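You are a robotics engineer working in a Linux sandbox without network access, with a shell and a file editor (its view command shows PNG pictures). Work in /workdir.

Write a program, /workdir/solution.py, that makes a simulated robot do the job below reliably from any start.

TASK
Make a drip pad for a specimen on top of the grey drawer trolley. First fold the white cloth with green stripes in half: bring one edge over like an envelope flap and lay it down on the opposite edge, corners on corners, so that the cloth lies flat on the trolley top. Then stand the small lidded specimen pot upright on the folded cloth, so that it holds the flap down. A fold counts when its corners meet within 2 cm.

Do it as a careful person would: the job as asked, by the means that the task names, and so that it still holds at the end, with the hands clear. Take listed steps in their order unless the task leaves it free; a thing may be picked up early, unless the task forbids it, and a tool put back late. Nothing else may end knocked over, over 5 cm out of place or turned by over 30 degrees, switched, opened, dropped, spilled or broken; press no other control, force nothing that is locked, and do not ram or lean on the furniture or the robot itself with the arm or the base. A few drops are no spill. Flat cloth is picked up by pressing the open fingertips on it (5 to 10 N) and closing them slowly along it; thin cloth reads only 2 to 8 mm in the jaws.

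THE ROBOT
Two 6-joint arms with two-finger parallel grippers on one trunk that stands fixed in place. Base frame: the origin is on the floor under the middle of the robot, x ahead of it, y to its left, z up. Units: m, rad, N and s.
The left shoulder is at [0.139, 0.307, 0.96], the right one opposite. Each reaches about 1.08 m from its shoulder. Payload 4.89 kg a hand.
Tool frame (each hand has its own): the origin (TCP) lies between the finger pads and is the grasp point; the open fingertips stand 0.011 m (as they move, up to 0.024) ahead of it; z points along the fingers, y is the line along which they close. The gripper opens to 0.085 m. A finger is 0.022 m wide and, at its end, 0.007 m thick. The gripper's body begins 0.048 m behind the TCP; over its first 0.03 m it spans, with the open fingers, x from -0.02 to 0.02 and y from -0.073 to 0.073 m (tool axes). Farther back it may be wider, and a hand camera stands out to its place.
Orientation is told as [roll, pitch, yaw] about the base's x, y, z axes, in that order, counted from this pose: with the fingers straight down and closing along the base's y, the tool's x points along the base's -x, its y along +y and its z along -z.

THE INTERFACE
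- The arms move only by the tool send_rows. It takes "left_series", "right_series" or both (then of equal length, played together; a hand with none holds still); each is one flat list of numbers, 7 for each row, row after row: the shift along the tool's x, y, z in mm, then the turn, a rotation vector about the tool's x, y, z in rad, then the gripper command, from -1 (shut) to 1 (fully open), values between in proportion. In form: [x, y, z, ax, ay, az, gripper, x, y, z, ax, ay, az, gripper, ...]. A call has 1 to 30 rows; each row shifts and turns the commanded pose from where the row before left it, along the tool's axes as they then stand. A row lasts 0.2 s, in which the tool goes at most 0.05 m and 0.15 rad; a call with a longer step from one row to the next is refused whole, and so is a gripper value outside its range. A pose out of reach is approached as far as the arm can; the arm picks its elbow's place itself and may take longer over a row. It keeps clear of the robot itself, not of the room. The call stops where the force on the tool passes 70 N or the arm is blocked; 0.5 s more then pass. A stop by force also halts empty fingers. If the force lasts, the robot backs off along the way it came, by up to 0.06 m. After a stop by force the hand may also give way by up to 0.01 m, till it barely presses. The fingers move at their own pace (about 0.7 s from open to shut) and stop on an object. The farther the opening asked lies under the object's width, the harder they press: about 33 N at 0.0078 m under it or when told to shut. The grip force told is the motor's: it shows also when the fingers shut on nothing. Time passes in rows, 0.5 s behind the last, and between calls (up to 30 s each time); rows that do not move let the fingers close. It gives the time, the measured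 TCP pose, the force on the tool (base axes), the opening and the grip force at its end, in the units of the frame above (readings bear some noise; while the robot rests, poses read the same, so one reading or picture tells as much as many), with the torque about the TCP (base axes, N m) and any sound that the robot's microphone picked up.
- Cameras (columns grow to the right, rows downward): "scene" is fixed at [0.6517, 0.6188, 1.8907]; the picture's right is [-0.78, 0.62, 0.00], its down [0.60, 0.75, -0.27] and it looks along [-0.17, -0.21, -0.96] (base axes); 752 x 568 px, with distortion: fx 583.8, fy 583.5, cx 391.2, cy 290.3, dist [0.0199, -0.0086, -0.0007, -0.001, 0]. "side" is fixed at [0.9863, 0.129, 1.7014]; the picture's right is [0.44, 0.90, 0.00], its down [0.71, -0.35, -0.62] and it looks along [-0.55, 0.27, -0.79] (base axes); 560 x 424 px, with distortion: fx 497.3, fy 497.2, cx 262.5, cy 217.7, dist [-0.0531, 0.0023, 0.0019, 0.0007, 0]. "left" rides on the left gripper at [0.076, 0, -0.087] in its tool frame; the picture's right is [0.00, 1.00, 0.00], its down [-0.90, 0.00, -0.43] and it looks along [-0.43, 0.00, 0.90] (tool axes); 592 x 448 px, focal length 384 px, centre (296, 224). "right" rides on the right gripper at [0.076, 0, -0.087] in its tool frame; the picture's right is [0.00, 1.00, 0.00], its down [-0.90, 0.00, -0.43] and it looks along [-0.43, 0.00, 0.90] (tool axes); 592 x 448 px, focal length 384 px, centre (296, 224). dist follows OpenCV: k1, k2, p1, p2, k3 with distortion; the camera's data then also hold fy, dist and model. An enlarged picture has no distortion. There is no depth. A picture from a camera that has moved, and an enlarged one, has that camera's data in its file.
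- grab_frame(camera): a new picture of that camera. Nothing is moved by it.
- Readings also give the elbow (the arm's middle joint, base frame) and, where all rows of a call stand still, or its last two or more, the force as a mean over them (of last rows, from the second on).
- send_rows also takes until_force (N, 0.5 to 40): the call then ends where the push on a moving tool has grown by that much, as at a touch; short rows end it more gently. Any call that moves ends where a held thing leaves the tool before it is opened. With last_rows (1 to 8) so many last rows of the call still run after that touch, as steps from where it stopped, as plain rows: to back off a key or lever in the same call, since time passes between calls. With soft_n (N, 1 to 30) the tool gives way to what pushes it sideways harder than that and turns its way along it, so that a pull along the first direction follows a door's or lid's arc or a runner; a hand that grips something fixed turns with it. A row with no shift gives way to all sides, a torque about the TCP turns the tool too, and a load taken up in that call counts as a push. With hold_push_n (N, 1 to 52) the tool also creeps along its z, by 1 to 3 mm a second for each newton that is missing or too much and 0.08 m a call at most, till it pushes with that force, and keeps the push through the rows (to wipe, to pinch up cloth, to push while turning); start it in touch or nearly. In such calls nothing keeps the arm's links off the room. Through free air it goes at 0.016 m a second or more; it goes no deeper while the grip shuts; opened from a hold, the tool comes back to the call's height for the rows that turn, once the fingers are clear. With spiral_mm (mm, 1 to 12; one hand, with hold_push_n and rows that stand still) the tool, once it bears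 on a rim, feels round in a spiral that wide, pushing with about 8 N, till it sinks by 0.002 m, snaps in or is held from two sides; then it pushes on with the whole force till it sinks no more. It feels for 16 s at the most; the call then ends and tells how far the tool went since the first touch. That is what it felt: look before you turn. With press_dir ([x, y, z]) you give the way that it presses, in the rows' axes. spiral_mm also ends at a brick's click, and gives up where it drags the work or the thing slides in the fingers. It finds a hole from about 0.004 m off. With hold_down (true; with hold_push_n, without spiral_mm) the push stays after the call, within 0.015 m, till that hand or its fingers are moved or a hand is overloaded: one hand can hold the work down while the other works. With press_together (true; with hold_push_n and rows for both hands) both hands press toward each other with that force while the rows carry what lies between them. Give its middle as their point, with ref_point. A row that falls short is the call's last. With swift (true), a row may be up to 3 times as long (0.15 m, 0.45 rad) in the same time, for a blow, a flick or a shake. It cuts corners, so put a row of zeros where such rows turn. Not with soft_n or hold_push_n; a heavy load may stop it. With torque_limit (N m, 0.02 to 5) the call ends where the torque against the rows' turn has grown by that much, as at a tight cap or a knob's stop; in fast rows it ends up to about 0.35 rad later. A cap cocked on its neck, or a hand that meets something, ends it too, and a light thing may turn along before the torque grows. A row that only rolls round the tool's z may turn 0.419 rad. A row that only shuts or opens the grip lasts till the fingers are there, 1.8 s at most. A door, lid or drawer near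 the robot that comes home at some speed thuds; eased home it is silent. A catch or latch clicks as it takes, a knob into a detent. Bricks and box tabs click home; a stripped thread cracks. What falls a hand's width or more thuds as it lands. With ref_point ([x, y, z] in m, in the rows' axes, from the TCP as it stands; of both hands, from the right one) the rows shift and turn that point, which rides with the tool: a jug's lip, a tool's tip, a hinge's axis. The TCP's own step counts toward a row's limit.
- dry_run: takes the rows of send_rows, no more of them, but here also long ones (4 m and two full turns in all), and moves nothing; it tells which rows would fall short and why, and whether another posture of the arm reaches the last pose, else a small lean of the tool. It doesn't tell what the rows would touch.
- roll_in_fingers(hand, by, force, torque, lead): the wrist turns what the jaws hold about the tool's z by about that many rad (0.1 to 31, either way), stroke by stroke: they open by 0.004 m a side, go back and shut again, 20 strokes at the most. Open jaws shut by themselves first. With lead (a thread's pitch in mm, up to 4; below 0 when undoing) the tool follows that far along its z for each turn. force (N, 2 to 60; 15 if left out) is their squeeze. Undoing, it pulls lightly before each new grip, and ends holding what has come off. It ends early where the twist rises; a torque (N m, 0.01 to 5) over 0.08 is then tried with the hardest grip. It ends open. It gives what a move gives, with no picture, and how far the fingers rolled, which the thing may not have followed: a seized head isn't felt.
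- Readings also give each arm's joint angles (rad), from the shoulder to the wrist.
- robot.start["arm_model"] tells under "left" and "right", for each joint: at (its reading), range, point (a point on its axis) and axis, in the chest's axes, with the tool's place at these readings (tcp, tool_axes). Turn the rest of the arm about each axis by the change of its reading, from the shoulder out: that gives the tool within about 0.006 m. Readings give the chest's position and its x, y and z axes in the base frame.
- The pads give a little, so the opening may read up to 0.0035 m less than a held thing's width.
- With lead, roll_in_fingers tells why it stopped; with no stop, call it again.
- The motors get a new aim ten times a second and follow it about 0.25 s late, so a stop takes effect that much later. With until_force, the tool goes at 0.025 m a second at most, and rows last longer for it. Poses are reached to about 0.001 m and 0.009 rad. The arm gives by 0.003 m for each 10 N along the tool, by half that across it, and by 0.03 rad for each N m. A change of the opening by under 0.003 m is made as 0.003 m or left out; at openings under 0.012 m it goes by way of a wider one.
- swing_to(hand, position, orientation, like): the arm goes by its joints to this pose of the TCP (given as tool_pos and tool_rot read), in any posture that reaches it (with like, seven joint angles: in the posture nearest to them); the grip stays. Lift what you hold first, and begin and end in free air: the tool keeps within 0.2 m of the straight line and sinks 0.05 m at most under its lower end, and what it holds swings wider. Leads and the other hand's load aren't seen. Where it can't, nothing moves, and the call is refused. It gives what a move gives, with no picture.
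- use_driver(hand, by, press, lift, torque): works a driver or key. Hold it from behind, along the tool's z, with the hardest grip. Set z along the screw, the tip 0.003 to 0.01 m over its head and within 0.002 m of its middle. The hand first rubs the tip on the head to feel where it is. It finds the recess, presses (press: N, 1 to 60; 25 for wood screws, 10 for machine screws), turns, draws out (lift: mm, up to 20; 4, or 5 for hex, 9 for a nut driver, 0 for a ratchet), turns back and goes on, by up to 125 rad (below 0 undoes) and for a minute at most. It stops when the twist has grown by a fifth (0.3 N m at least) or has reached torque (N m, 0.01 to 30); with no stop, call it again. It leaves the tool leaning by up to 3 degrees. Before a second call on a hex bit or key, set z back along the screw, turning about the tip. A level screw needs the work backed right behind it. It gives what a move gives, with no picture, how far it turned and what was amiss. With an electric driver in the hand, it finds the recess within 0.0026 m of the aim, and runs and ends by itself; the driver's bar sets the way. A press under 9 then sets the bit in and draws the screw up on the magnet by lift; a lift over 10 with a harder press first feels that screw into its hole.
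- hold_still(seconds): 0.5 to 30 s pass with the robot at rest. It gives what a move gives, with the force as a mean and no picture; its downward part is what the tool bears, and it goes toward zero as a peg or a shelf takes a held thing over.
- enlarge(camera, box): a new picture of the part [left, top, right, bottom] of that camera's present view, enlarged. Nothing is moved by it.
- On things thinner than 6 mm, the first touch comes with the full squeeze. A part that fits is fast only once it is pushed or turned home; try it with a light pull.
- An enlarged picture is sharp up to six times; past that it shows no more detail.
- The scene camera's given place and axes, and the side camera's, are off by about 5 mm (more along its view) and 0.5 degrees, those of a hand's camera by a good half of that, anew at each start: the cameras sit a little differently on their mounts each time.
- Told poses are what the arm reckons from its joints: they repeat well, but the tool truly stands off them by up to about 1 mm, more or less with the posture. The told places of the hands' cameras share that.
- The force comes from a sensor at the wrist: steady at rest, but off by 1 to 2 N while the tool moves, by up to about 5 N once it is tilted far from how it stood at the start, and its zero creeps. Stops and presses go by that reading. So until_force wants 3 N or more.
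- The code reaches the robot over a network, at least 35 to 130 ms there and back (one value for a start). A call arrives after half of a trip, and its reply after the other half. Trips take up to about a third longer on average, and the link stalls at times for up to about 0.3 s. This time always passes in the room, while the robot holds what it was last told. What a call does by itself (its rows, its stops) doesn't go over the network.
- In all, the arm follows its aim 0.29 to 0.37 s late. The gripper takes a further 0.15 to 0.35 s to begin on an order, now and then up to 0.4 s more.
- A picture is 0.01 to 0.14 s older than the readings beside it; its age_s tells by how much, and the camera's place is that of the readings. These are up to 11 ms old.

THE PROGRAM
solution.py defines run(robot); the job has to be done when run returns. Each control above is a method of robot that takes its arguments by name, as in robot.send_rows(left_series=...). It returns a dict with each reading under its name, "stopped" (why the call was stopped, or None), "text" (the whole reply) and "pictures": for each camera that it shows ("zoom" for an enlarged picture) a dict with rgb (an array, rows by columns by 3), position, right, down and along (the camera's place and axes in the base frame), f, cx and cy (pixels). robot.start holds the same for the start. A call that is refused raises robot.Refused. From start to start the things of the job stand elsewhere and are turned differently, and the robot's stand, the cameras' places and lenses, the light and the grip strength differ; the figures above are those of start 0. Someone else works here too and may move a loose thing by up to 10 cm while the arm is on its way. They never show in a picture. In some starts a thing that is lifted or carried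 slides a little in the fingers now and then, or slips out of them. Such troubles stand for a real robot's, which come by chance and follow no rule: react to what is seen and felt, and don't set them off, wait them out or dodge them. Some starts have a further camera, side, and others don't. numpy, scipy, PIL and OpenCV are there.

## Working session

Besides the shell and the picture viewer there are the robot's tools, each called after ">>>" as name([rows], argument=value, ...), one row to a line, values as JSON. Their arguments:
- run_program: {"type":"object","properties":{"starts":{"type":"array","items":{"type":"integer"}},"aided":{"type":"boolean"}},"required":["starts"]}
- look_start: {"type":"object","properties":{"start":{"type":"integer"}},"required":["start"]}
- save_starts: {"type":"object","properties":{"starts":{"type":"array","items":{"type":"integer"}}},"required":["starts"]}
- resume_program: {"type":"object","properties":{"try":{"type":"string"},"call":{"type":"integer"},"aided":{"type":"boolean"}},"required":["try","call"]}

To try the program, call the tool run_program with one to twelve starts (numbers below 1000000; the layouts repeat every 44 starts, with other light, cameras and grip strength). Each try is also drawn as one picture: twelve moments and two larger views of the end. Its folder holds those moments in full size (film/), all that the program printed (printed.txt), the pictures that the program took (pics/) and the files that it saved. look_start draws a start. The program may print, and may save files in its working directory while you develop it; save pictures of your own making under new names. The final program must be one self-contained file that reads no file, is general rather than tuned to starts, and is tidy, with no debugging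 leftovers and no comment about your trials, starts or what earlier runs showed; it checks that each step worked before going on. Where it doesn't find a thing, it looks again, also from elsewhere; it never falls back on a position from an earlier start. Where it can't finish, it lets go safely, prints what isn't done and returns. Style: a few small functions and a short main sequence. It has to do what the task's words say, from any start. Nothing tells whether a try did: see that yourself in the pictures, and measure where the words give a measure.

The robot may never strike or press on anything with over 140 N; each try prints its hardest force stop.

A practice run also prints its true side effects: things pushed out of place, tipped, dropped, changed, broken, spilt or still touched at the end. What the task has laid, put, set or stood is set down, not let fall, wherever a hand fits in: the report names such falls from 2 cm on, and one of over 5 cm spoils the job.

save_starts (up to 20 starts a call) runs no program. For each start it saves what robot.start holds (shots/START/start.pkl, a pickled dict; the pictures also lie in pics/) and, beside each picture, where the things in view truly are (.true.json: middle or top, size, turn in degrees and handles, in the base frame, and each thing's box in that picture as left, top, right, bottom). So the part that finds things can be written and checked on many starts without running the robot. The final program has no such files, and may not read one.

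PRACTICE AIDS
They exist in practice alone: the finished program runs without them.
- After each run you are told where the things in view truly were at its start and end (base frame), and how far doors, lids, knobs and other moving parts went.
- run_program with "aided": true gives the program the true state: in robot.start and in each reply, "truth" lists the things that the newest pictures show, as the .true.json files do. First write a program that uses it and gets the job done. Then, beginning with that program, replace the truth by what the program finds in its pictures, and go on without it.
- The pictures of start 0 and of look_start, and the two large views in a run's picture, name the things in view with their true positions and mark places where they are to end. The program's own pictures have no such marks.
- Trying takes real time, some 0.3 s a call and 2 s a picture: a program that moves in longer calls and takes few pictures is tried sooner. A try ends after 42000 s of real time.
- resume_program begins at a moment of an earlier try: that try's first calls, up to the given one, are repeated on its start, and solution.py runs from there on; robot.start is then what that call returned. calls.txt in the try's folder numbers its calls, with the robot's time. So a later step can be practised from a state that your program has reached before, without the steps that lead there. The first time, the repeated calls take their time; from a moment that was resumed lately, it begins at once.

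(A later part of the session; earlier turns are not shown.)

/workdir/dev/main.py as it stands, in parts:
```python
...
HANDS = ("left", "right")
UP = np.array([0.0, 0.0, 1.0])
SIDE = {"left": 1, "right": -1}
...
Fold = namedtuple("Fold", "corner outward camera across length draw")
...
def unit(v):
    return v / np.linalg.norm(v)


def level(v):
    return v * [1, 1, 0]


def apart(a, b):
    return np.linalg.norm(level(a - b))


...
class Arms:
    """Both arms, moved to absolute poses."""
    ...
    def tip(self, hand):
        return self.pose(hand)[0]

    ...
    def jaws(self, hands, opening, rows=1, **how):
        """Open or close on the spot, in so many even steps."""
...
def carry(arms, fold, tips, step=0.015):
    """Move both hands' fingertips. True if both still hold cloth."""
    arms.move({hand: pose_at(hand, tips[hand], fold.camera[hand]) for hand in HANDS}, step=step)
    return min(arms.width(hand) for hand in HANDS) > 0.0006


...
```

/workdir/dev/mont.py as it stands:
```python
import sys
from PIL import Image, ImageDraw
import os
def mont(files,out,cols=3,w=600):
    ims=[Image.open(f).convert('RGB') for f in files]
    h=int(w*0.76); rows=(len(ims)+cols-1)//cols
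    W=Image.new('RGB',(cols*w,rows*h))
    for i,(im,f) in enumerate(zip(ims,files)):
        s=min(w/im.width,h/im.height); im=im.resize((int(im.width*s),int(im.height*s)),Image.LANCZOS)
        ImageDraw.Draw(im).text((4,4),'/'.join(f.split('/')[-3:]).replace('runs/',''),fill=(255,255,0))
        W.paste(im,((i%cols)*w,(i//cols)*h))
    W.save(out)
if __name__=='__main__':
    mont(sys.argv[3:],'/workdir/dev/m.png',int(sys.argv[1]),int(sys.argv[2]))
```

View /workdir/runs/008_start40/film.png

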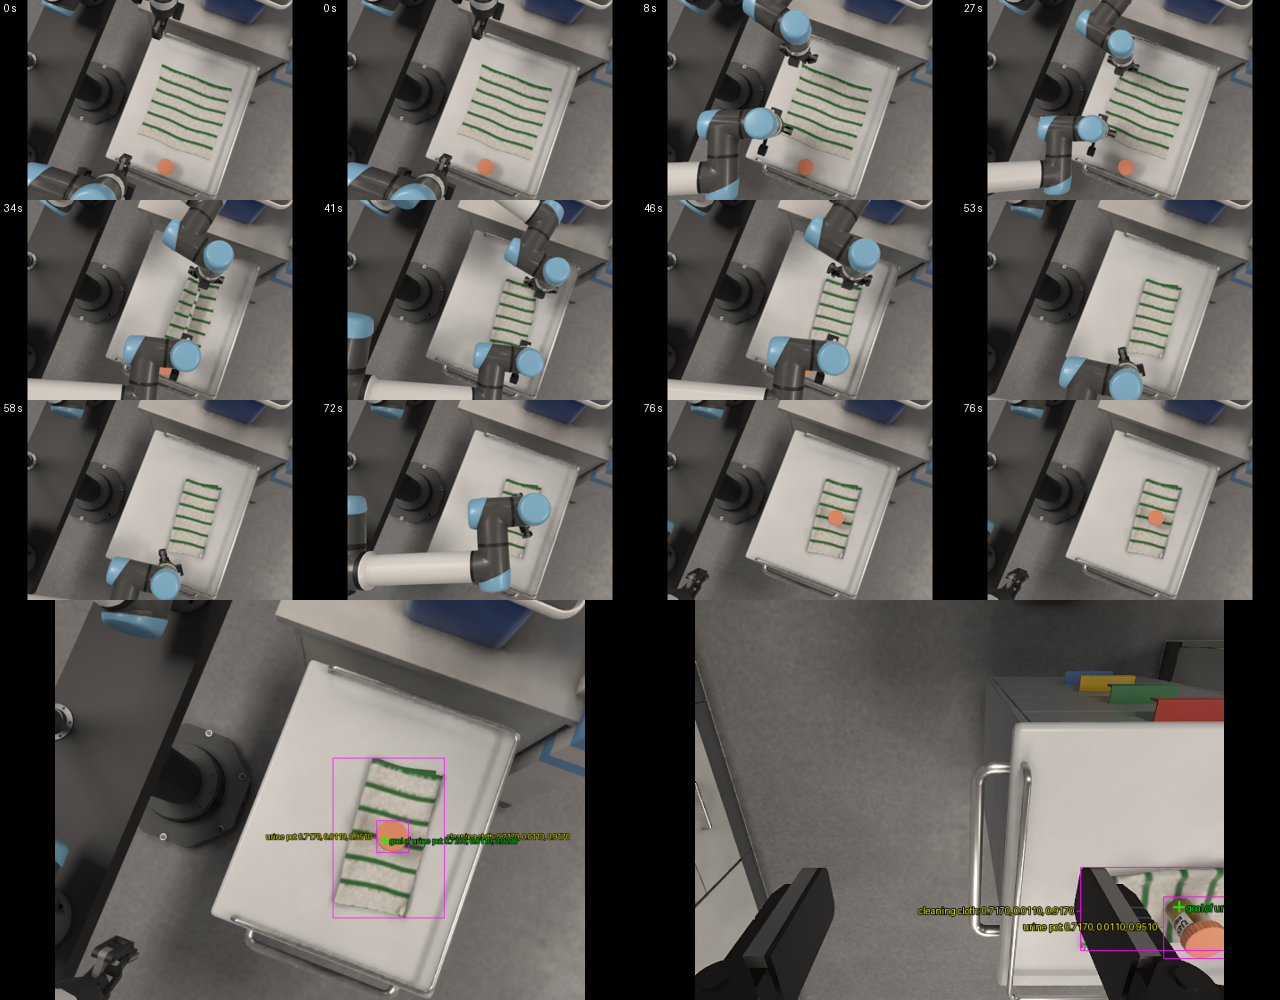

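```bash
cd /workdir && ls runs/008_start40 runs/008_start40/pics | head -60; cut -c1-260 runs/008_start40/log.txt || find runs/008_start40 -name log.txt
```

```text
runs/008_start40:
calls.txt
film
film.png
log.txt
pics
printed.txt
solution.py

runs/008_start40/pics:
000_left.json
000_left.png
000_right.json
000_right.png
000_scene.json
000_scene.png
000_side.json
000_side.png
001_scene.json
001_scene.png
004_left.json
004_left.png
008_left.json
008_left.png
009_right.json
009_right.png
013_left.json
013_left.png
014_right.json
014_right.png
020_left.json
020_left.png
021_right.json
021_right.png
024_left.json
024_left.png
025_right.json
025_right.png
027_left.json
027_left.png
028_right.json
028_right.png
035_left.json
035_left.png
036_right.json
036_right.png
037_scene.json
037_scene.png
038_side.json
038_side.png
043_right.json
043_right.png
045_right.json
045_right.png
056_right.json
056_right.png
058_scene.json
058_scene.png
      TRUE cloth [[0.516, 0.177, 0.917], [0.525, -0.125, 0.918], [0.828, -0.123, 0.917], [0.82, 0.179, 0.917]] top 0.918 open 1.0
      TRUE pot [0.674, -0.2, 0.949] tilt 0 
> fold_cloth
  > find_cloth
    #1 grab_frame {'camera': 'scene'}
    < outline () = [[ 0.52   0.19   0.9  ] [ 0.533 -0.116  0.9  ] [ 0.839 -0.114  0.9  ] [ 0.828  0.194  0.9  ]]
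    #2 t=2.1  R [ 0.42 -0.33  1.2 ] ln0 F[0. 0. 0.] w85.3 el1.36
    #3 t=4.1  L [0.467 0.169 1.24 ] ln22 F[-0.  1. -1.] w85.3 el1.37
    #4 grab_frame {'camera': 'left'}
    < plane_height (<pic>) = 0.9260
    < outline () = [[ 0.513  0.179  0.926] [ 0.523 -0.114  0.926] [ 0.809 -0.111  0.926] [ 0.805  0.18   0.926]]
  < find_cloth  = [[ 0.513  0.179  0.926] [ 0.523 -0.114  0.926] [ 0.809 -0.111  0.926] [ 0.805  0.18   0.926]]
  > plan_fold
    #5 dry every row is in reach
  < plan_fold  = ({l:[0.513 0.179 0.926], r:[ 0.523 -0.114  0.926]}, {l:[-0.033  0.999  0.   ], r:[ 0.033 -0.999 -0.   ]}, {l:[-0.033  0.999  0.   ], r:[ 0.033 -0.999 -0.   ]}, [ 0.999  0.033 -0.   ], 0.2890, 0.0482)
  > pick_up_edge
    > touch_corners
      #6 t=8.1  L [0.514 0.159 1.026] ln0 F[ 0. -0.  0.] w29.6 el1.38 R [ 0.523 -0.095  1.026] ln0 F[-0. -1. -1.] w29.9 el1.38
      > pinch_spot
        #7 grab_frame {'camera': 'left'}
        < corner_near ([0.513 0.179 0.926], [-1.033  0.966  0.   ], 0.0400) = [0.517 0.179 0.926]
      < pinch_spot  = [0.528 0.16  0.926]
      > pinch_spot
        #8 grab_frame {'camera': 'right'}
        < corner_near ([ 0.523 -0.114  0.926], [-0.966 -1.033  0.   ], 0.0400) = [ 0.528 -0.124  0.926]
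      < pinch_spot  = [ 0.537 -0.103  0.926]
      #9 t=10.0  L [0.528 0.159 0.971] ln0 F[-0. -0.  0.] w29.6 el1.38 R [ 0.536 -0.104  0.971] ln0 F[ 0. -0.  1.] w29.9 el1.38
      #10 t=13.3 until_force=3 L [0.529 0.159 0.916] ln0 F[-1. -0.  2.] w29.9 el1.38 R [ 0.537 -0.104  0.916] ln0 F[-0.  0.  2.] w30.4 el1.37 STOP stopped in row 13 (left hand): the force on the tool changed by as muc
      > pinch_spot
        #11 grab_frame {'camera': 'left'}
        < corner_near ([0.517 0.179 0.917], [-1.033  0.966  0.   ], 0.0300) = [0.517 0.176 0.917]
      < pinch_spot  = [0.527 0.157 0.917]
      > pinch_spot
        #12 grab_frame {'camera': 'right'}
              TRUE cloth [[0.516, 0.177, 0.917], [0.524, -0.125, 0.918], [0.828, -0.123, 0.917], [0.82, 0.179, 0.917]] top 0.918 open 1.0
        < corner_near ([ 0.528 -0.124  0.917], [-0.966 -1.033  0.   ], 0.0300) = [ 0.527 -0.12   0.917]
      < pinch_spot  = [ 0.536 -0.1    0.917]
    < touch_corners  = 0.9166
    #13 t=15.3 hold_push_n=7 L [0.529 0.16  0.915] ln0 F[-1. -0.  6.] w29.9 el1.38 R [ 0.537 -0.104  0.915] ln0 F[-0. -1.  8.] w30.4 el1.37
    #14 t=26.9 hold_push_n=7 L [0.529 0.159 0.916] ln0 F[-1. -0.  8.] w2.3 el1.38 R [ 0.537 -0.104  0.916] ln0 F[-1. -1.  6.] w2.1 el1.37
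    #15 t=28.6  L [0.538 0.16  0.954] ln0 F[-0. -0. -0.] w2.3 el1.38 R [ 0.546 -0.103  0.953] ln0 F[-0.  0. -1.] w2.1 el1.37
  < pick_up_edge  = {l:[0.529 0.159 0.916], r:[ 0.537 -0.104  0.916]}
  > lay_flap
    #16 t=31.1  L [0.603 0.161 1.081] ln0 F[-1. -1. -0.] w2.3 el1.37 R [ 0.61  -0.102  1.081] ln0 F[-1.  1. -0.] w2.1 el1.36
    #17 grab_frame {'camera': 'left'}
          TRUE cloth [[0.601, 0.179, 1.081], [0.609, -0.119, 1.079], [0.779, -0.131, 0.917], [0.773, 0.172, 0.917]] top 1.089 open 0.61
    < corner_near ([0.758 0.184 0.917], [0.966 1.033 0.   ], 0.0600) = [0.774 0.171 0.917]
    #18 grab_frame {'camera': 'right'}
    < corner_near ([ 0.768 -0.112  0.917], [ 1.033 -0.966 -0.   ], 0.0600) = [ 0.784 -0.127  0.917]
    #19 t=34.4  L [0.689 0.15  1.002] ln0 F[-0. -0. -0.] w2.3 el1.34 R [ 0.699 -0.112  1.002] ln0 F[-0.  0. -0.] w2.1 el1.33
    #20 grab_frame {'camera': 'left'}
          TRUE cloth [[0.688, 0.168, 1.002], [0.698, -0.128, 1.001], [0.783, -0.132, 0.917], [0.769, 0.171, 0.917]] top 1.01 open 0.51
    < corner_near ([0.774 0.171 0.917], [0.966 1.033 0.   ], 0.0300) = [0.77  0.17  0.917]
    #21 grab_frame {'camera': 'right'}
    < corner_near ([ 0.784 -0.127  0.917], [ 1.033 -0.966 -0.   ], 0.0300) = [ 0.786 -0.127  0.917]
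    #22 t=37.0  L [0.725 0.15  0.956] ln0 F[-0. -1.  0.] w2.3 el1.32 R [ 0.74  -0.113  0.956] ln0 F[-1.  0. -0.] w2.1 el1.30
    #23 grab_frame {'camera': 'left'}
          TRUE cloth [[0.724, 0.168, 0.956], [0.739, -0.129, 0.955], [0.783, -0.132, 0.917], [0.769, 0.171, 0.917]] top 0.964 open 0.5
    < corner_near ([0.77  0.17  0.917], [0.966 1.033 0.   ], 0.0150) = [0.769 0.17  0.917]
    #24 grab_frame {'camera': 'right'}
    < corner_near ([ 0.786 -0.127  0.917], [ 1.033 -0.966 -0.   ], 0.0150) = [ 0.786 -0.127  0.917]
    #25 t=39.2  L [0.758 0.152 0.93 ] ln0 F[-0. -1.  0.] w2.3 el1.30 R [ 0.772 -0.11   0.93 ] ln0 F[-0.  0. -0.] w2.1 el1.28
    #26 t=40.6  L [0.758 0.152 0.93 ] ln0 F[-0. -0.  0.] w15.6 el1.30 R [ 0.772 -0.111  0.929] ln0 F[-1. -0.  0.] w16.1 el1.28
    #27 t=42.0  L [0.777 0.153 0.938] ln0 F[-1.  0. -1.] w15.6 el1.29 R [ 0.791 -0.109  0.938] ln0 F[-0.  0. -1.] w16.1 el1.26
    #28 t=43.4  L [0.777 0.153 0.968] ln0 F[-0.  0. -0.] w15.6 el1.29 R [ 0.792 -0.109  0.967] ln1 F[-0. -0. -1.] w16.1 el1.27
  < lay_flap  = {l:[0.769 0.17  0.917], r:[ 0.786 -0.127  0.917]}
  > fold_gaps
    #29 t=45.0  L [0.697 0.147 1.037] ln0 F[ 0. -0.  0.] w85.3 el1.34 R [ 0.713 -0.109  1.037] ln0 F[-0. -0. -0.] w85.3 el1.32
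    #30 grab_frame {'camera': 'left'}
          TRUE cloth [[0.777, 0.17, 0.924], [0.793, -0.128, 0.929], [0.803, -0.127, 0.917], [0.762, 0.173, 0.916]] top 0.932 open 0.51
    < corner_near ([0.769 0.17  0.917], [0.966 1.033 0.   ], 0.0800) = [0.779 0.167 0.92 ]
    < corner_near ([0.625 0.165 0.917], [-1.033  0.966  0.   ], 0.0800) = [0.632 0.149 0.92 ]
    #31 grab_frame {'camera': 'right'}
    < corner_near ([ 0.786 -0.127  0.917], [ 1.033 -0.966 -0.   ], 0.0800) = [ 0.804 -0.123  0.92 ]
    < corner_near ([ 0.641 -0.131  0.917], [-0.966 -1.033  0.   ], 0.0800) = [ 0.659 -0.144  0.92 ]
  < fold_gaps  = ({l:0.0165, r:0.0190}, [0.719 0.012 0.917])
< fold_cloth  = [0.719 0.012 0.917]
> stand_pot
  > find_pot
    #32 grab_frame {'camera': 'scene'}
    < pot_in (0.9166) = None
    #33 grab_frame {'camera': 'side'}
    < pot_in (0.9166) = [ 0.674 -0.191  0.917]
  < find_pot  = [ 0.674 -0.191  0.917]
  > move_pot
    #34 t=49.1  L [0.419 0.328 1.217] ln0 F[ 0. -0.  0.] w85.3 el1.36
    #35 t=50.1  R [ 0.713 -0.11   1.046] ln0 F[-0.  1. -1.] w85.3 el1.32
    > grip_pot
      #36 t=52.6  R [ 0.674 -0.191  1.038] ln0 F[ 0.  1. -0.] w85.3 el1.36
      #37 grab_frame {'camera': 'right'}
      < pot_in (0.9166) = [ 0.677 -0.2    0.917]
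      #38 t=53.7  R [ 0.677 -0.2    1.038] ln0 F[-1.  0.  0.] w85.3 el1.36
      #39 grab_frame {'camera': 'right'}
      < pot_in (0.9166) = [ 0.677 -0.2    0.917]
      #40 t=57.7 until_force=5 R [ 0.678 -0.201  0.965] ln0 F[-0.  0. -1.] w85.3 el1.35
      #41 t=60.2  R [ 0.678 -0.201  0.965] ln0 F[-0. -1. -0.] w58.0 el1.35
    < grip_pot  = True
    #42 t=61.8  R [ 0.678 -0.201  0.99 ] ln0 F[ 0. -0. -1.] w58.0 el1.35
    #43 t=66.4  R [0.719 0.013 0.99 ] ln0 F[-0. -0. -0.] w57.7 el1.27
    #44 t=69.0 until_force=3 R [0.719 0.012 0.967] ln0 F[-0. -0.  2.] w57.7 el1.27 STOP stopped in row 10 (right hand): the force on the tool changed by as mu
    #45 t=70.4  R [0.719 0.012 0.967] ln0 F[-0. -0.  0.] w85.3 el1.27
    #46 t=72.5  R [0.719 0.013 1.047] ln0 F[ 0.  1. -1.] w85.3 el1.27
  < move_pot  = right
  #47 grab_frame {'camera': 'right'}
        TRUE pot [0.717, 0.011, 0.951] tilt 0 
  < pot_in (0.9166) = [0.721 0.011 0.917]
< stand_pot  = None
#48 t=76.0  L [0.419 0.33  1.216] ln0 F[ 0. -0.  0.] w85.3 el1.37 R [ 0.419 -0.329  1.216] ln0 F[ 0. -0. -0.] w85.3 el1.37
#49 grab_frame {'camera': 'scene'}
```

```bash
cd /workdir && python3 dev/mont.py 3 592 runs/008_start40/pics/{013_left,027_left,035_left,014_right,028_right,036_right}.png; grep -A32 "> lay_flap" runs/008_start10/log.txt | cut -c1-230; cat runs/008_start40/calls.txt | cut -c1-150 | head -40
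```

```text
  > lay_flap
    #16 t=30.3  L [0.779 0.207 1.085] ln3 F[ 0. -0.  0.] w2.2 el1.31 R [ 0.786 -0.054  1.085] ln10 F[-1. -1. -1.] w2.2 el1.29
    #17 grab_frame {'camera': 'left'}
          TRUE cloth [[0.776, 0.226, 1.085], [0.778, -0.065, 1.077], [0.943, -0.079, 0.917], [0.935, 0.223, 0.917]] top 1.093 open 0.57
    < corner_near ([0.941 0.233 0.917], [0.98 1.02 0.  ], 0.0600) = [0.933 0.223 0.917]
    #18 grab_frame {'camera': 'right'}
    < corner_near ([ 0.95  -0.072  0.917], [ 1.02 -0.98 -0.  ], 0.0600) = [ 0.942 -0.077  0.917]
    #19 t=33.6  L [0.85  0.201 1.003] ln6 F[-0.  0.  1.] w2.2 el1.27 R [ 0.857 -0.06   1.002] ln13 F[-1. -0. -0.] w2.2 el1.24
    #20 grab_frame {'camera': 'left'}
          TRUE cloth [[0.848, 0.22, 1.001], [0.85, -0.071, 0.993], [0.945, -0.08, 0.917], [0.933, 0.223, 0.917]] top 1.01 open 0.52
    < corner_near ([0.933 0.223 0.917], [0.98 1.02 0.  ], 0.0300) = [0.932 0.224 0.917]
    #21 grab_frame {'camera': 'right'}
          TRUE cloth [[0.848, 0.22, 1.002], [0.85, -0.071, 0.993], [0.945, -0.08, 0.917], [0.933, 0.223, 0.917]] top 1.01 open 0.52
    < corner_near ([ 0.942 -0.077  0.917], [ 1.02 -0.98 -0.  ], 0.0300) = [ 0.944 -0.078  0.917]
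    #22 t=36.1  L [0.888 0.201 0.957] ln8 F[-0. -0.  1.] w2.2 el1.24 R [ 0.898 -0.06   0.957] ln15 F[-0. -1.  0.] w1.9 el1.21
    #23 grab_frame {'camera': 'left'}
          TRUE cloth [[0.886, 0.22, 0.955], [0.891, -0.07, 0.947], [0.945, -0.079, 0.917], [0.933, 0.223, 0.917]] top 0.964 open 0.52
    < corner_near ([0.932 0.224 0.917], [0.98 1.02 0.  ], 0.0150) = [0.933 0.225 0.917]
    #24 grab_frame {'camera': 'right'}
          TRUE cloth [[0.886, 0.22, 0.955], [0.891, -0.07, 0.947], [0.945, -0.079, 0.917], [0.933, 0.223, 0.917]] top 0.965 open 0.52
    < corner_near ([ 0.944 -0.078  0.917], [ 1.02 -0.98 -0.  ], 0.0150) = [ 0.946 -0.079  0.917]
    #25 t=38.3  L [0.921 0.203 0.93 ] ln11 F[-0.  0.  1.] w2.2 el1.22 R [ 0.932 -0.058  0.93 ] ln19 F[-1. -1.  0.] w1.9 el1.18
    #26 t=39.7  L [0.921 0.203 0.93 ] ln11 F[-0.  0.  1.] w16.3 el1.22 R [ 0.932 -0.058  0.93 ] ln19 F[-1. -1. -0.] w16.3 el1.18
    #27 t=41.0  L [0.941 0.204 0.937] ln14 F[-1.  0.  1.] w16.3 el1.21 R [ 0.952 -0.057  0.938] ln22 F[-1. -1. -0.] w15.9 el1.17
    #28 t=42.3  L [0.941 0.204 0.968] ln15 F[0. 0. 0.] w16.3 el1.22 R [ 0.952 -0.057  0.968] ln23 F[-0. -1. -0.] w15.9 el1.18
  < lay_flap  = {l:[0.933 0.225 0.917], r:[ 0.946 -0.079  0.917]}
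  > fold_gaps
    #29 t=44.1  L [0.859 0.203 1.037] ln8 F[-0.  0.  1.] w84.7 el1.27 R [ 0.871 -0.061  1.038] ln16 F[ 0. -1. -0.] w85.1 el1.25
    #30 grab_frame {'camera': 'left'}
          TRUE cloth [[0.937, 0.223, 0.925], [0.941, -0.071, 0.933], [0.959, -0.077, 0.917], [0.931, 0.224, 0.916]] top 0.933 open 0.51
    < corner_near ([0.933 0.225 0.917], [0.98 1.02 0.  ], 0.0800) = [0.939 0.221 0.92 ]
    < corner_near ([0.785 0.222 0.917], [-1.02  0.98  0.  ], 0.0800) = [0.798 0.207 0.92 ]
    #31 grab_frame {'camera': 'right'}
1 0.1 s grab_frame
2 2.1 s send_rows
3 4.1 s send_rows
4 4.2 s grab_frame
5 4.7 s dry_run
6 8.1 s send_rows
7 8.2 s grab_frame
8 8.5 s grab_frame
9 10.0 s send_rows
10 13.3 s send_rows
11 13.4 s grab_frame
12 13.7 s grab_frame
13 15.3 s send_rows
14 26.9 s send_rows
15 28.6 s send_rows
16 31.1 s send_rows
17 31.1 s grab_frame
18 31.4 s grab_frame
19 34.4 s send_rows
20 34.5 s grab_frame
21 34.8 s grab_frame
22 37.0 s send_rows
23 37.0 s grab_frame
24 37.4 s grab_frame
25 39.2 s send_rows
26 40.6 s send_rows
27 42.0 s send_rows
28 43.4 s send_rows
29 45.0 s send_rows
30 45.1 s grab_frame
31 45.4 s grab_frame
32 45.8 s grab_frame
33 45.9 s grab_frame
34 49.1 s send_rows
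35 50.1 s send_rows
36 52.6 s send_rows
37 52.7 s grab_frame
38 53.7 s send_rows
39 53.8 s grab_frame
40 57.7 s send_rows
```

View /workdir/dev/m.png

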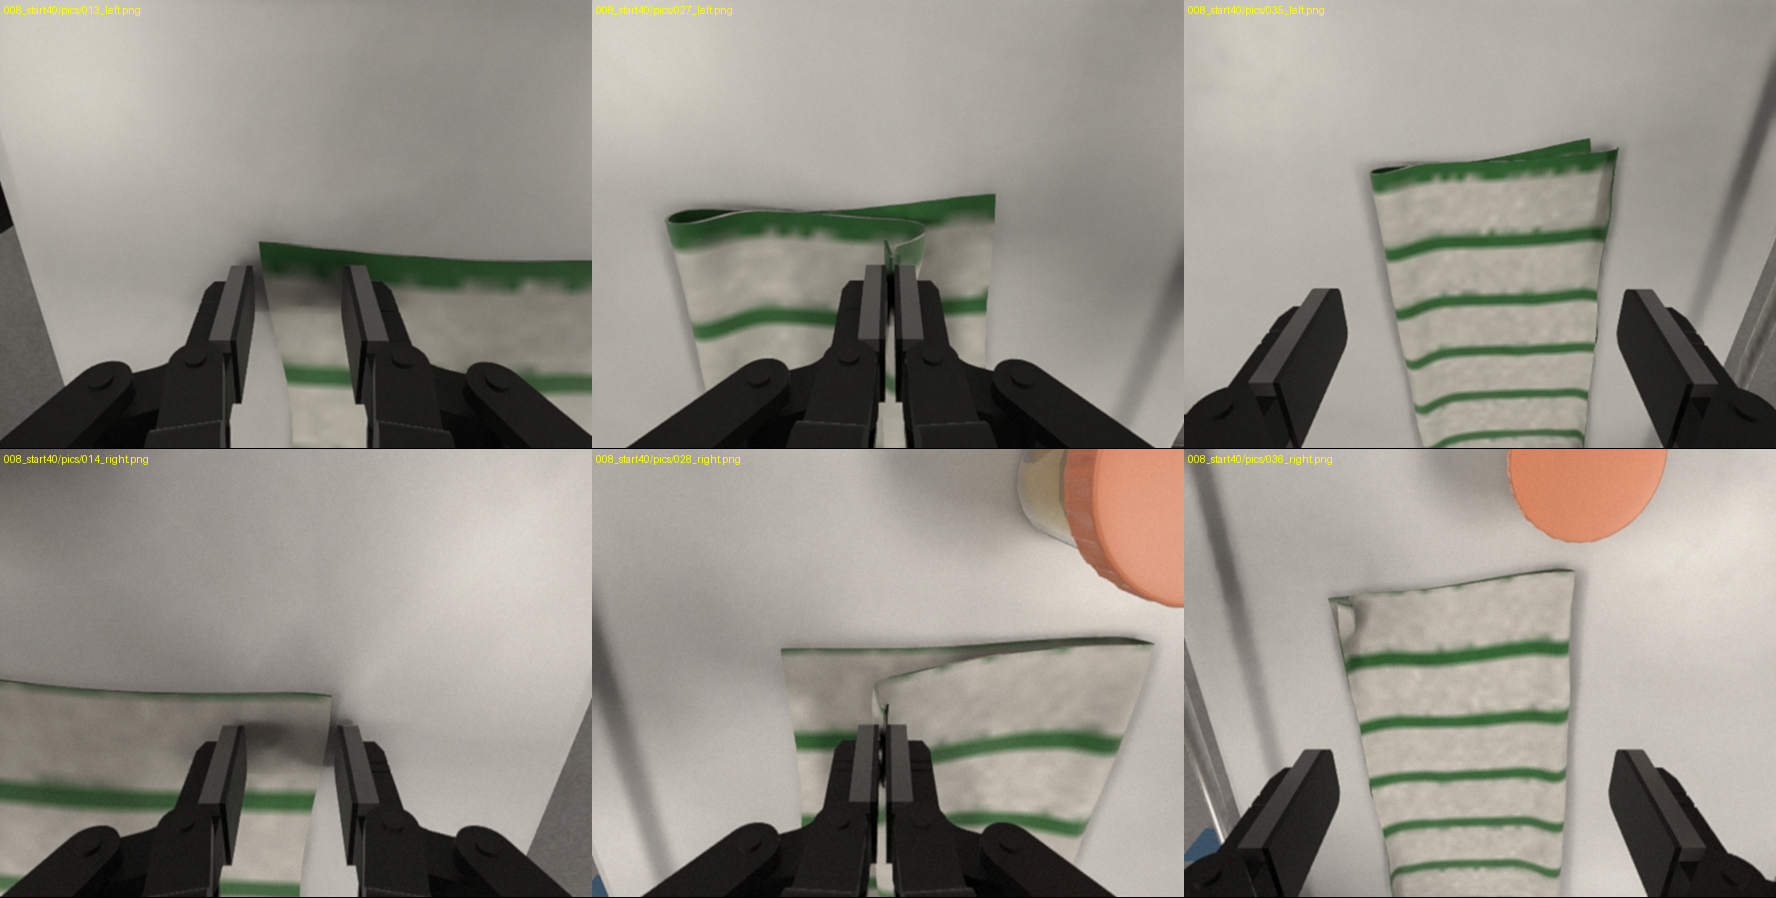

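```bash
cd /workdir && cat > dev/rel.py <<'EOF'


np.set_printoptions(precision=1, suppress=True, linewidth=220)
def _tr(arms, tag, cam="right"):
    z = arms.robot.grab_frame(camera=cam)
    for t in z["truth"]:
        if "cloth" in t["name"]:
            C = np.array(t["own_corners"]) * 1000
            print(f"{tag:8s} L top {C[0]} low {C[3]} d {C[0]-C[3]} |{np.linalg.norm(C[0]-C[3]):.0f}|   R top {C[1]} low {C[2]} d {C[1]-C[2]} |{np.linalg.norm(C[1]-C[2]):.0f}| top {t['top_z']}")
            return C / 1000
def run(robot):
    arms = Arms(robot); arms.opening = dict.fromkeys(HANDS, 0)
    C = _tr(arms, "start")
    far = {"left": C[3], "right": C[2]}
    edge = unit(level(C[3] - C[2])); across = np.cross(edge, UP)
    fold = Fold(None, None, {h: SIDE[h] * edge for h in HANDS}, across, 0, 0)
    half = apart(arms.tip("left"), arms.tip("right")) / 2
    def at(short, height, step=0.012, spread=0):
        middle = (far["left"] + far["right"]) / 2 - short * across + height * UP
        carry(arms, fold, {h: middle + SIDE[h] * (half + spread) * edge for h in HANDS}, step=step)
    experiment(arms, at, lambda tag, cam="right": _tr(arms, tag, cam))
EOF
cat > dev/x.py <<'EOF'
def experiment(arms, at, tr):
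    at(0.028, 0.025); tr("mid")
    at(0.013, 0.013); tr("down")
    arms.jaws(HANDS, 0.016); tr("open")
    at(0.003, 0.017, 0.008); tr("wipe1")
    at(-0.007, 0.021, 0.008); tr("wipe2")
    at(-0.007, 0.05); tr("lift")
EOF
cat dev/main.py dev/rel.py dev/x.py > solution.py
```

```text
(no output)
```

>>> resume_program(try="008_start40", call=24, aided=true)

```text
start 40: the program ran to its end; ended at 46 s after 13 calls; force stops 0; side effects: none; picture: runs/009_start40/film.png
truly, at the start (base frame, m): cleaning cloth middle [0.677, 0.024, 0.916], its own corners [[0.516, 0.177, 0.917], [0.525, -0.125, 0.918], [0.828, -0.123, 0.917], [0.82, 0.179, 0.917]], 100% lying open; sample trolley top top [0.676, 0.025, 0.915], turned -90.0 degrees; urine pot middle [0.674, -0.2, 0.949], turned 0.0 degrees; top sample trolley drawer middle [0.57, 0.025, 0.783], slid to 0.0 (shut 0.0, open 0.355)
truly, at the end (base frame, m): cleaning cloth middle [0.717, 0.01, 0.917], its own corners [[0.778, 0.168, 0.924], [0.791, -0.13, 0.929], [0.803, -0.128, 0.917], [0.763, 0.172, 0.916]], 51% lying open; sample trolley top top [0.676, 0.025, 0.915], turned -90.0 degrees; urine pot middle [0.674, -0.2, 0.949], turned 0.0 degrees; top sample trolley drawer middle [0.57, 0.025, 0.783], slid to 0.0 (shut 0.0, open 0.355); second sample trolley drawer middle [0.57, 0.025, 0.619], slid to 0.0 (shut 0.0, open 0.355)
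truly, parts that move: top sample trolley drawer slides from 0 (shut) to 355 (open) mm: 0 at the start, 0 to 0 on the way, 0 at the end; second sample trolley drawer slides from 0 (shut) to 355 (open) mm: 0 at the start, 0 to 0 on the way, 0 at the end
start    L top [724. 168. 956.] low [769. 171. 917.] d [-45.  -3.  39.] |60|   R top [ 739. -129.  955.] low [ 783. -132.  917.] d [-44.   3.  38.] |58| top 0.964
mid      L top [741. 168. 942.] low [766. 172. 917.] d [-25.  -4.  25.] |36|   R top [ 753. -130.  940.] low [ 791. -130.  917.] d [-38.   0.  23.] |44| top 0.95
down     L top [755. 169. 929.] low [763. 172. 917.] d [-8. -3. 12.] |15|   R top [ 768. -129.  929.] low [ 803. -128.  917.] d [-35.  -1.  12.] |37| top 0.938
open     L top [750. 163. 936.] low [763. 172. 917.] d [-13.  -9.  19.] |25|   R top [ 759. -122.  928.] low [ 803. -128.  917.] d [-44.   6.  11.] |46| top 0.941
wipe1    L top [778. 168. 924.] low [763. 172. 916.] d [15. -4.  8.] |17|   R top [ 791. -130.  929.] low [ 803. -128.  917.] d [-12.  -2.  12.] |17| top 0.932
wipe2    L top [778. 168. 924.] low [763. 172. 916.] d [15. -4.  8.] |17|   R top [ 791. -130.  929.] low [ 803. -128.  917.] d [-12.  -2.  12.] |17| top 0.932
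lift     L top [778. 168. 924.] low [763. 172. 916.] d [15. -4.  8.] |17|   R top [ 791. -130.  929.] low [ 803. -128.  917.] d [-12.  -2.  12.] |17| top 0.932
```

```bash
cd /workdir && cat > dev/rel.py <<'EOF'


np.set_printoptions(precision=1, suppress=True, linewidth=220)
def _tr(arms, tag, cam="right"):
    z = arms.robot.grab_frame(camera=cam)
    for t in z["truth"]:
        if "cloth" in t["name"]:
            C = np.array(t["own_corners"]) * 1000
            print(f"{tag:6s} L low {C[3][:2]} d {C[0]-C[3]} |{np.linalg.norm(C[0]-C[3]):.0f}|  R low {C[2][:2]} d {C[1]-C[2]} |{np.linalg.norm(C[1]-C[2]):.0f}| top {t['top_z']}")
            return C / 1000
def run(robot):
    arms = Arms(robot); arms.opening = dict.fromkeys(HANDS, 0)
    S = {}
    def tr(tag, cam="right", follow=False):
        C = _tr(arms, tag, cam)
        if follow: S["C"] = C
    tr("start", follow=True)
    half = apart(arms.tip("left"), arms.tip("right")) / 2
    def at(short, height, step=0.012, spread=0, side=0):
        C = S["C"]; edge = unit(level(C[3] - C[2])); across = np.cross(edge, UP)
        fold = Fold(None, None, {h: SIDE[h] * edge for h in HANDS}, across, 0, 0)
        middle = (C[3] + C[2]) / 2 - short * across + height * UP + side * edge
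        carry(arms, fold, {h: middle + SIDE[h] * (half + spread) * edge for h in HANDS}, step=step)
    experiment(arms, at, tr)
EOF
cat > dev/x.py <<'EOF'
def experiment(arms, at, tr):
    at(0.095, 0.11); tr("a60", follow=True)
    at(0.055, 0.07); tr("a35", follow=True)
    at(0.033, 0.032); tr("a15", follow=True)
    at(0.027, 0.010); tr("down", follow=True)
    arms.jaws(HANDS, 0.016); tr("open")
    at(0.012, 0.008, 0.008); tr("wipe1")
    at(-0.015, 0.008, 0.008, 0.008); tr("wipe2")
    at(-0.015, 0.05); tr("lift")
    at(0.07, 0.12, 0.03); tr("look", "left"); tr("look")
EOF
cat dev/main.py dev/rel.py dev/x.py > solution.py
```

```text
(no output)
```

>>> resume_program(try="008_start40", call=16, aided=true)

```text
start 40: the program ran to its end; ended at 47 s after 20 calls; force stops 0; side effects: none; picture: runs/010_start40/film.png
truly, at the start (base frame, m): cleaning cloth middle [0.677, 0.024, 0.916], its own corners [[0.516, 0.177, 0.917], [0.525, -0.125, 0.918], [0.828, -0.123, 0.917], [0.82, 0.179, 0.917]], 100% lying open; sample trolley top top [0.676, 0.025, 0.915], turned -90.0 degrees; urine pot middle [0.674, -0.2, 0.949], turned 0.0 degrees; top sample trolley drawer middle [0.57, 0.025, 0.783], slid to 0.0 (shut 0.0, open 0.355)
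truly, at the end (base frame, m): cleaning cloth middle [0.715, 0.012, 0.917], its own corners [[0.797, 0.163, 0.925], [0.777, -0.131, 0.934], [0.785, -0.132, 0.917], [0.766, 0.17, 0.916]], 52% lying open; sample trolley top top [0.676, 0.025, 0.915], turned -90.0 degrees; urine pot middle [0.674, -0.2, 0.949], turned 0.0 degrees
truly, parts that move: top sample trolley drawer slides from 0 (shut) to 355 (open) mm: 0 at the start, 0 to 0 on the way, 0 at the end; second sample trolley drawer slides from 0 (shut) to 355 (open) mm: 0 at the start, 0 to 0 on the way, 0 at the end
start  L low [773. 172.] d [-172.    7.  164.] |238|  R low [ 779. -131.] d [-170.   12.  162.] |235| top 1.089
a60    L low [767. 170.] d [-89.  -2. 109.] |141|  R low [ 785. -132.] d [-102.    3.  110.] |150| top 1.036
a35    L low [766. 170.] d [-55.  -5.  69.] |88|  R low [ 785. -132.] d [-57.  -1.  69.] |90| top 0.995
a15    L low [766. 170.] d [-34.  -4.  32.] |47|  R low [ 785. -132.] d [-35.   1.  30.] |46| top 0.957
down   L low [766. 170.] d [-27.  -3.  11.] |29|  R low [ 785. -132.] d [-29.   2.  10.] |31| top 0.936
open   L low [766. 170.] d [-29.  -4.   2.] |29|  R low [ 785. -132.] d [-39.   1.   8.] |40| top 0.933
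wipe1  L low [766. 170.] d [-19.  -6.   2.] |20|  R low [ 785. -132.] d [-30.   3.   7.] |31| top 0.938
wipe2  L low [766. 170.] d [18. -9. 24.] |31|  R low [ 785. -132.] d [-9.  1. 15.] |18| top 0.94
lift   L low [766. 170.] d [31. -7.  9.] |33|  R low [ 785. -132.] d [-8.  1. 17.] |19| top 0.934
look   L low [766. 170.] d [31. -7.  9.] |33|  R low [ 785. -132.] d [-8.  1. 17.] |19| top 0.934
look   L low [766. 170.] d [31. -7.  9.] |33|  R low [ 785. -132.] d [-8.  1. 17.] |19| top 0.934
```

```bash
cd /workdir; ls runs | tail -3; cat runs/$(ls runs | tail -1)/printed.txt; ls runs/$(ls runs | tail -1)/pics | grep png
```

```text
008_start40
009_start40
010_start40
start  L low [773. 172.] d [-172.    7.  164.] |238|  R low [ 779. -131.] d [-170.   12.  162.] |235| top 1.089
a60    L low [767. 170.] d [-89.  -2. 109.] |141|  R low [ 785. -132.] d [-102.    3.  110.] |150| top 1.036
a35    L low [766. 170.] d [-55.  -5.  69.] |88|  R low [ 785. -132.] d [-57.  -1.  69.] |90| top 0.995
a15    L low [766. 170.] d [-34.  -4.  32.] |47|  R low [ 785. -132.] d [-35.   1.  30.] |46| top 0.957
down   L low [766. 170.] d [-27.  -3.  11.] |29|  R low [ 785. -132.] d [-29.   2.  10.] |31| top 0.936
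open   L low [766. 170.] d [-29.  -4.   2.] |29|  R low [ 785. -132.] d [-39.   1.   8.] |40| top 0.933
wipe1  L low [766. 170.] d [-19.  -6.   2.] |20|  R low [ 785. -132.] d [-30.   3.   7.] |31| top 0.938
wipe2  L low [766. 170.] d [18. -9. 24.] |31|  R low [ 785. -132.] d [-9.  1. 15.] |18| top 0.94
lift   L low [766. 170.] d [31. -7.  9.] |33|  R low [ 785. -132.] d [-8.  1. 17.] |19| top 0.934
look   L low [766. 170.] d [31. -7.  9.] |33|  R low [ 785. -132.] d [-8.  1. 17.] |19| top 0.934
look   L low [766. 170.] d [31. -7.  9.] |33|  R low [ 785. -132.] d [-8.  1. 17.] |19| top 0.934
021_right.png
024_right.png
026_right.png
028_right.png
031_right.png
033_right.png
035_right.png
037_right.png
040_right.png
042_left.png
043_right.png
```

```bash
cd /workdir && python3 dev/mont.py 3 592 runs/010_start40/pics/{028_right,031_right,035_right,037_right,042_left,043_right}.png
```

```text
(no output)
```

View /workdir/dev/m.png

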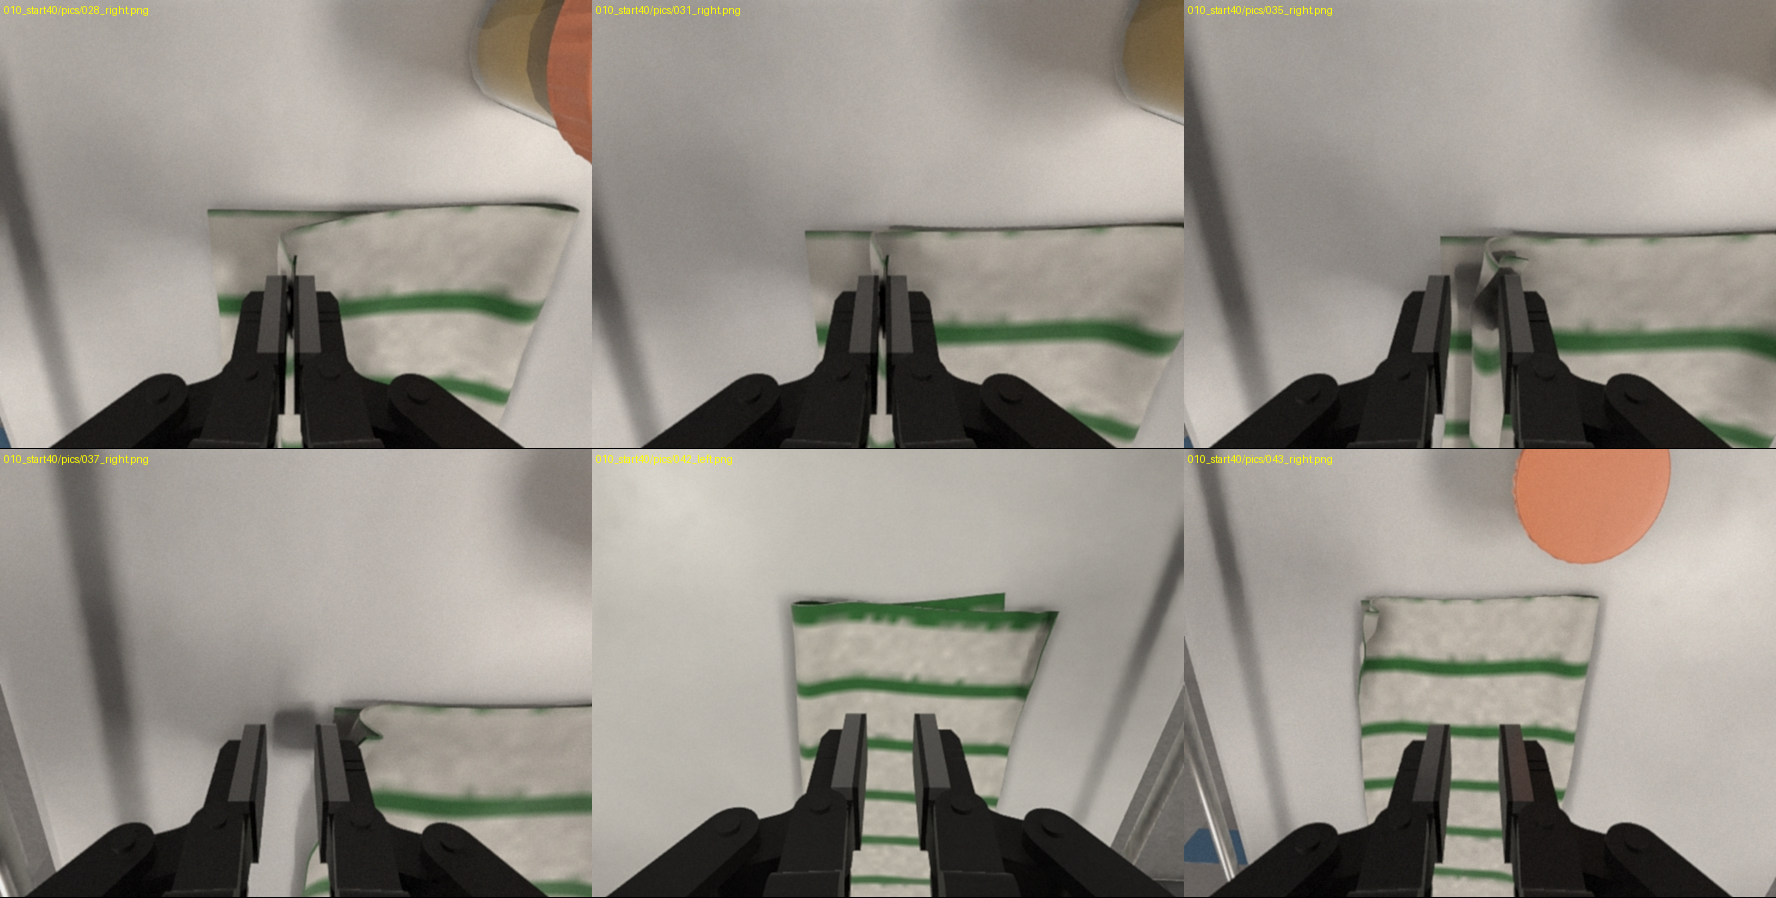

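```bash
cd /workdir && cat dev/e4.py; for d in runs/007_*; do echo == $d; cut -c1-220 $d/printed.txt | tail -14; done 2>/dev/null | head -80
```

```text
def run(robot):
    b = Bot(robot); T = things(robot.start)
    key = [0.575, 0.583, 0.611, 0.628, 0.645, 0.676].index(round(T['sample trolley top']['top'][0], 3))
    P = [(0.03, 0.018, 6), (0.03, 0.023, 6), (0.03, 0.028, 6), (0.03, 0.018, 2), (0.03, 0.023, 2), (0.04, 0.032, 3)]
    C = np.array(T['cleaning cloth']['own_corners'])
    for k in range(4):
        W, IN, n = P[(key + k) % 6]
        iL, tL, iR, tR = (0, 3, 1, 2) if k % 2 == 0 else (3, 0, 2, 1)
        e = unit((C[iL] - C[iR]) * [1, 1, 0]); d = unit((C[tL] + C[tR] - C[iL] - C[iR]) * [1, 1, 0]); d = unit(d - e * (d @ e))
        out = {'left': e, 'right': -e}
        g = {h: c - out[h] * 0.02 + d * (IN - W / 2) for h, c in zip(out, (C[iL], C[iR]))}
        for h in g: g[h][2] = 0.917
        b.move({h: posed(h, p + UP * 0.03, out[h], e) for h, p in g.items()}, width=W)
        b.move({h: posed(h, p + UP * 0.006, out[h], e) for h, p in g.items()})
        b.move({h: (b.pose(h)[0] - UP * 0.02, b.pose(h)[1]) for h in g}, step=0.005, until_force=3)
        b.jaws(g, W, n=2, hold_push_n=7)
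        b.jaws(g, 0.0, n=n, hold_push_n=7)
        w0 = [b.last[h + '_gripper_width'] for h in g]
        p0 = {h: tipof(b, h) for h in g}
        b.move({h: posed(h, p0[h] + UP * 0.06 + d * 0.04, out[h]) for h in g}, step=0.015)
        w1 = [b.last[h + '_gripper_width'] for h in g]; st = b.last['stopped']
        snap(b, 'left', f'l{k}'); snap(b, 'right', f'r{k}'); C1 = np.array(things(b.last)['cleaning cloth']['own_corners'])
        rel = [(C1[i] - tipof(b, h)) @ np.array([d, out[h], UP]).T for h, i in zip(g, (iL, iR))]
        b.move({h: posed(h, p0[h] + UP * 0.004 - d * 0.003, out[h]) for h in g}, step=0.015)
        b.jaws(g, 0.02); b.move({h: posed(h, tipof(b, h) + UP * 0.06, out[h]) for h in g})
        snap(b, 'scene', f's{k}'); C = np.array(things(b.last)['cleaning cloth']['own_corners'])
        print(k, (W, IN, n), w0, w1, 'STOP' if st else '', np.round(rel[0] * 1000), np.round(rel[1] * 1000), 'z after', C[iL][2], C[iR][2], 't', b.last['clock'])
== runs/007_start27
0 (0.03, 0.028, 6) [0.0019, 0.0065] [0.0019, 0.0065]  [-1. 19.  0.] [-8. 15. -7.] z after 0.917 0.916 t 23.0
1 (0.03, 0.018, 2) [0.0019, 0.0019] [0.0019, 0.0019]  [-3. 17. -1.] [-1. 19. -0.] z after 0.917 0.917 t 38.7
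2 (0.03, 0.023, 2) [0.0023, 0.0072] [0.0023, 0.0072]  [-1. 20. -0.] [-9. 16. -6.] z after 0.916 0.916 t 62.3
3 (0.04, 0.032, 3) [0.0027, 0.0027] [0.0027, 0.0027]  [-1. 17. -1.] [-2. 18.  1.] z after 0.918 0.917 t 78.0
== runs/007_start30
0 (0.03, 0.018, 6) [0.0016, 0.0026] [0.0016, 0.0026]  [-1. 17. -2.] [ 0. 10. 15.] z after 0.916 0.931 t 16.8
1 (0.03, 0.023, 6) [0.0019, 0.0019] [0.0019, 0.0019]  [-1. 17.  0.] [-1. 20.  0.] z after 0.917 0.917 t 32.6
2 (0.03, 0.028, 6) [0.0026, 0.0058] [0.0026, 0.0026]  [-0. 18.  6.] [-2. 25. 11.] z after 0.921 0.918 t 51.9
3 (0.03, 0.018, 2) [0.0058, 0.0051] [0.0019, 0.0019]  [-0. 17.  1.] [-1. 18. -0.] z after 0.916 0.917 t 70.6
== runs/007_start32
0 (0.03, 0.023, 2) [0.0029, 0.0024] [0.0024, 0.0024]  [-2. 19. -1.] [-4. 17. -1.] z after 0.917 0.916 t 19.3
1 (0.04, 0.032, 3) [0.0076, 0.0076] [0.0076, 0.0076]  [-2. 17. -1.] [-1. 19.  0.] z after 0.917 0.916 t 33.9
2 (0.03, 0.018, 6) [0.0029, 0.0024] [0.0024, 0.0024]  [-3. 19.  0.] [-3. 21.  1.] z after 0.917 0.917 t 53.0
3 (0.03, 0.023, 6) [0.0072, 0.0032] [0.0072, 0.0024]  [-4. 19. -1.] [-0. 15.  3.] z after 0.916 0.916 t 73.9
== runs/007_start36
0 (0.03, 0.023, 6) [0.0023, 0.0034] [0.0023, 0.0023]  [-3. 19. -1.] [-0. 19.  2.] z after 0.917 0.917 t 19.4
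1 (0.03, 0.028, 6) [0.0084, 0.0076] [0.008, 0.0076]  [-3. 18. -1.] [ 4. 14. -2.] z after 0.916 0.916 t 37.6
2 (0.03, 0.018, 2) [0.0023, 0.0065] [0.0023, 0.0023]  [-3. 20. -1.] [-0. 17.  1.] z after 0.917 0.917 t 54.9
3 (0.03, 0.023, 2) [0.0076, 0.0084] [0.0076, 0.0084]  [-3. 19. -1.] [ 1. 19.  0.] z after 0.917 0.916 t 72.6
== runs/007_start38
0 (0.03, 0.018, 2) [0.0008, 0.0015] [0.0004, 0.0015]  [ 0. 15.  7.] [-1. 15. 11.] z after 0.922 0.924 t 15.2
1 (0.03, 0.023, 2) [0.0021, 0.0021] [0.0021, 0.0021]  [ 0. 17. -1.] [ 0. 18.  1.] z after 0.916 0.917 t 29.1
2 (0.04, 0.032, 3) [0.0036, 0.0047] [0.0036, 0.0025]  [-1. 18.  6.] [-1. 17. 10.] z after 0.923 0.924 t 47.7
3 (0.03, 0.018, 6) [0.0032, 0.0025] [0.0025, 0.0025]  [-1. 20. -1.] [-0. 19.  2.] z after 0.916 0.917 t 71.8
== runs/007_start84
0 (0.04, 0.032, 3) [0.0073, 0.0076] [0.0073, 0.0076]  [-1. 20. -1.] [-5. 19. -1.] z after 0.916 0.917 t 19.7
1 (0.03, 0.018, 6) [0.002, 0.002] [0.002, 0.002]  [-3. 19.  0.] [-1. 19. -1.] z after 0.917 0.917 t 40.8
2 (0.03, 0.023, 6) [0.0056, 0.0053] [0.002, 0.002]  [-1. 18.  0.] [-3. 19. -0.] z after 0.916 0.917 t 66.9
3 (0.03, 0.028, 6) [0.0039, 0.002] [0.0028, 0.002]  [-1. 17. -0.] [-1. 18. -0.] z after 0.916 0.917 t 92.0
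```

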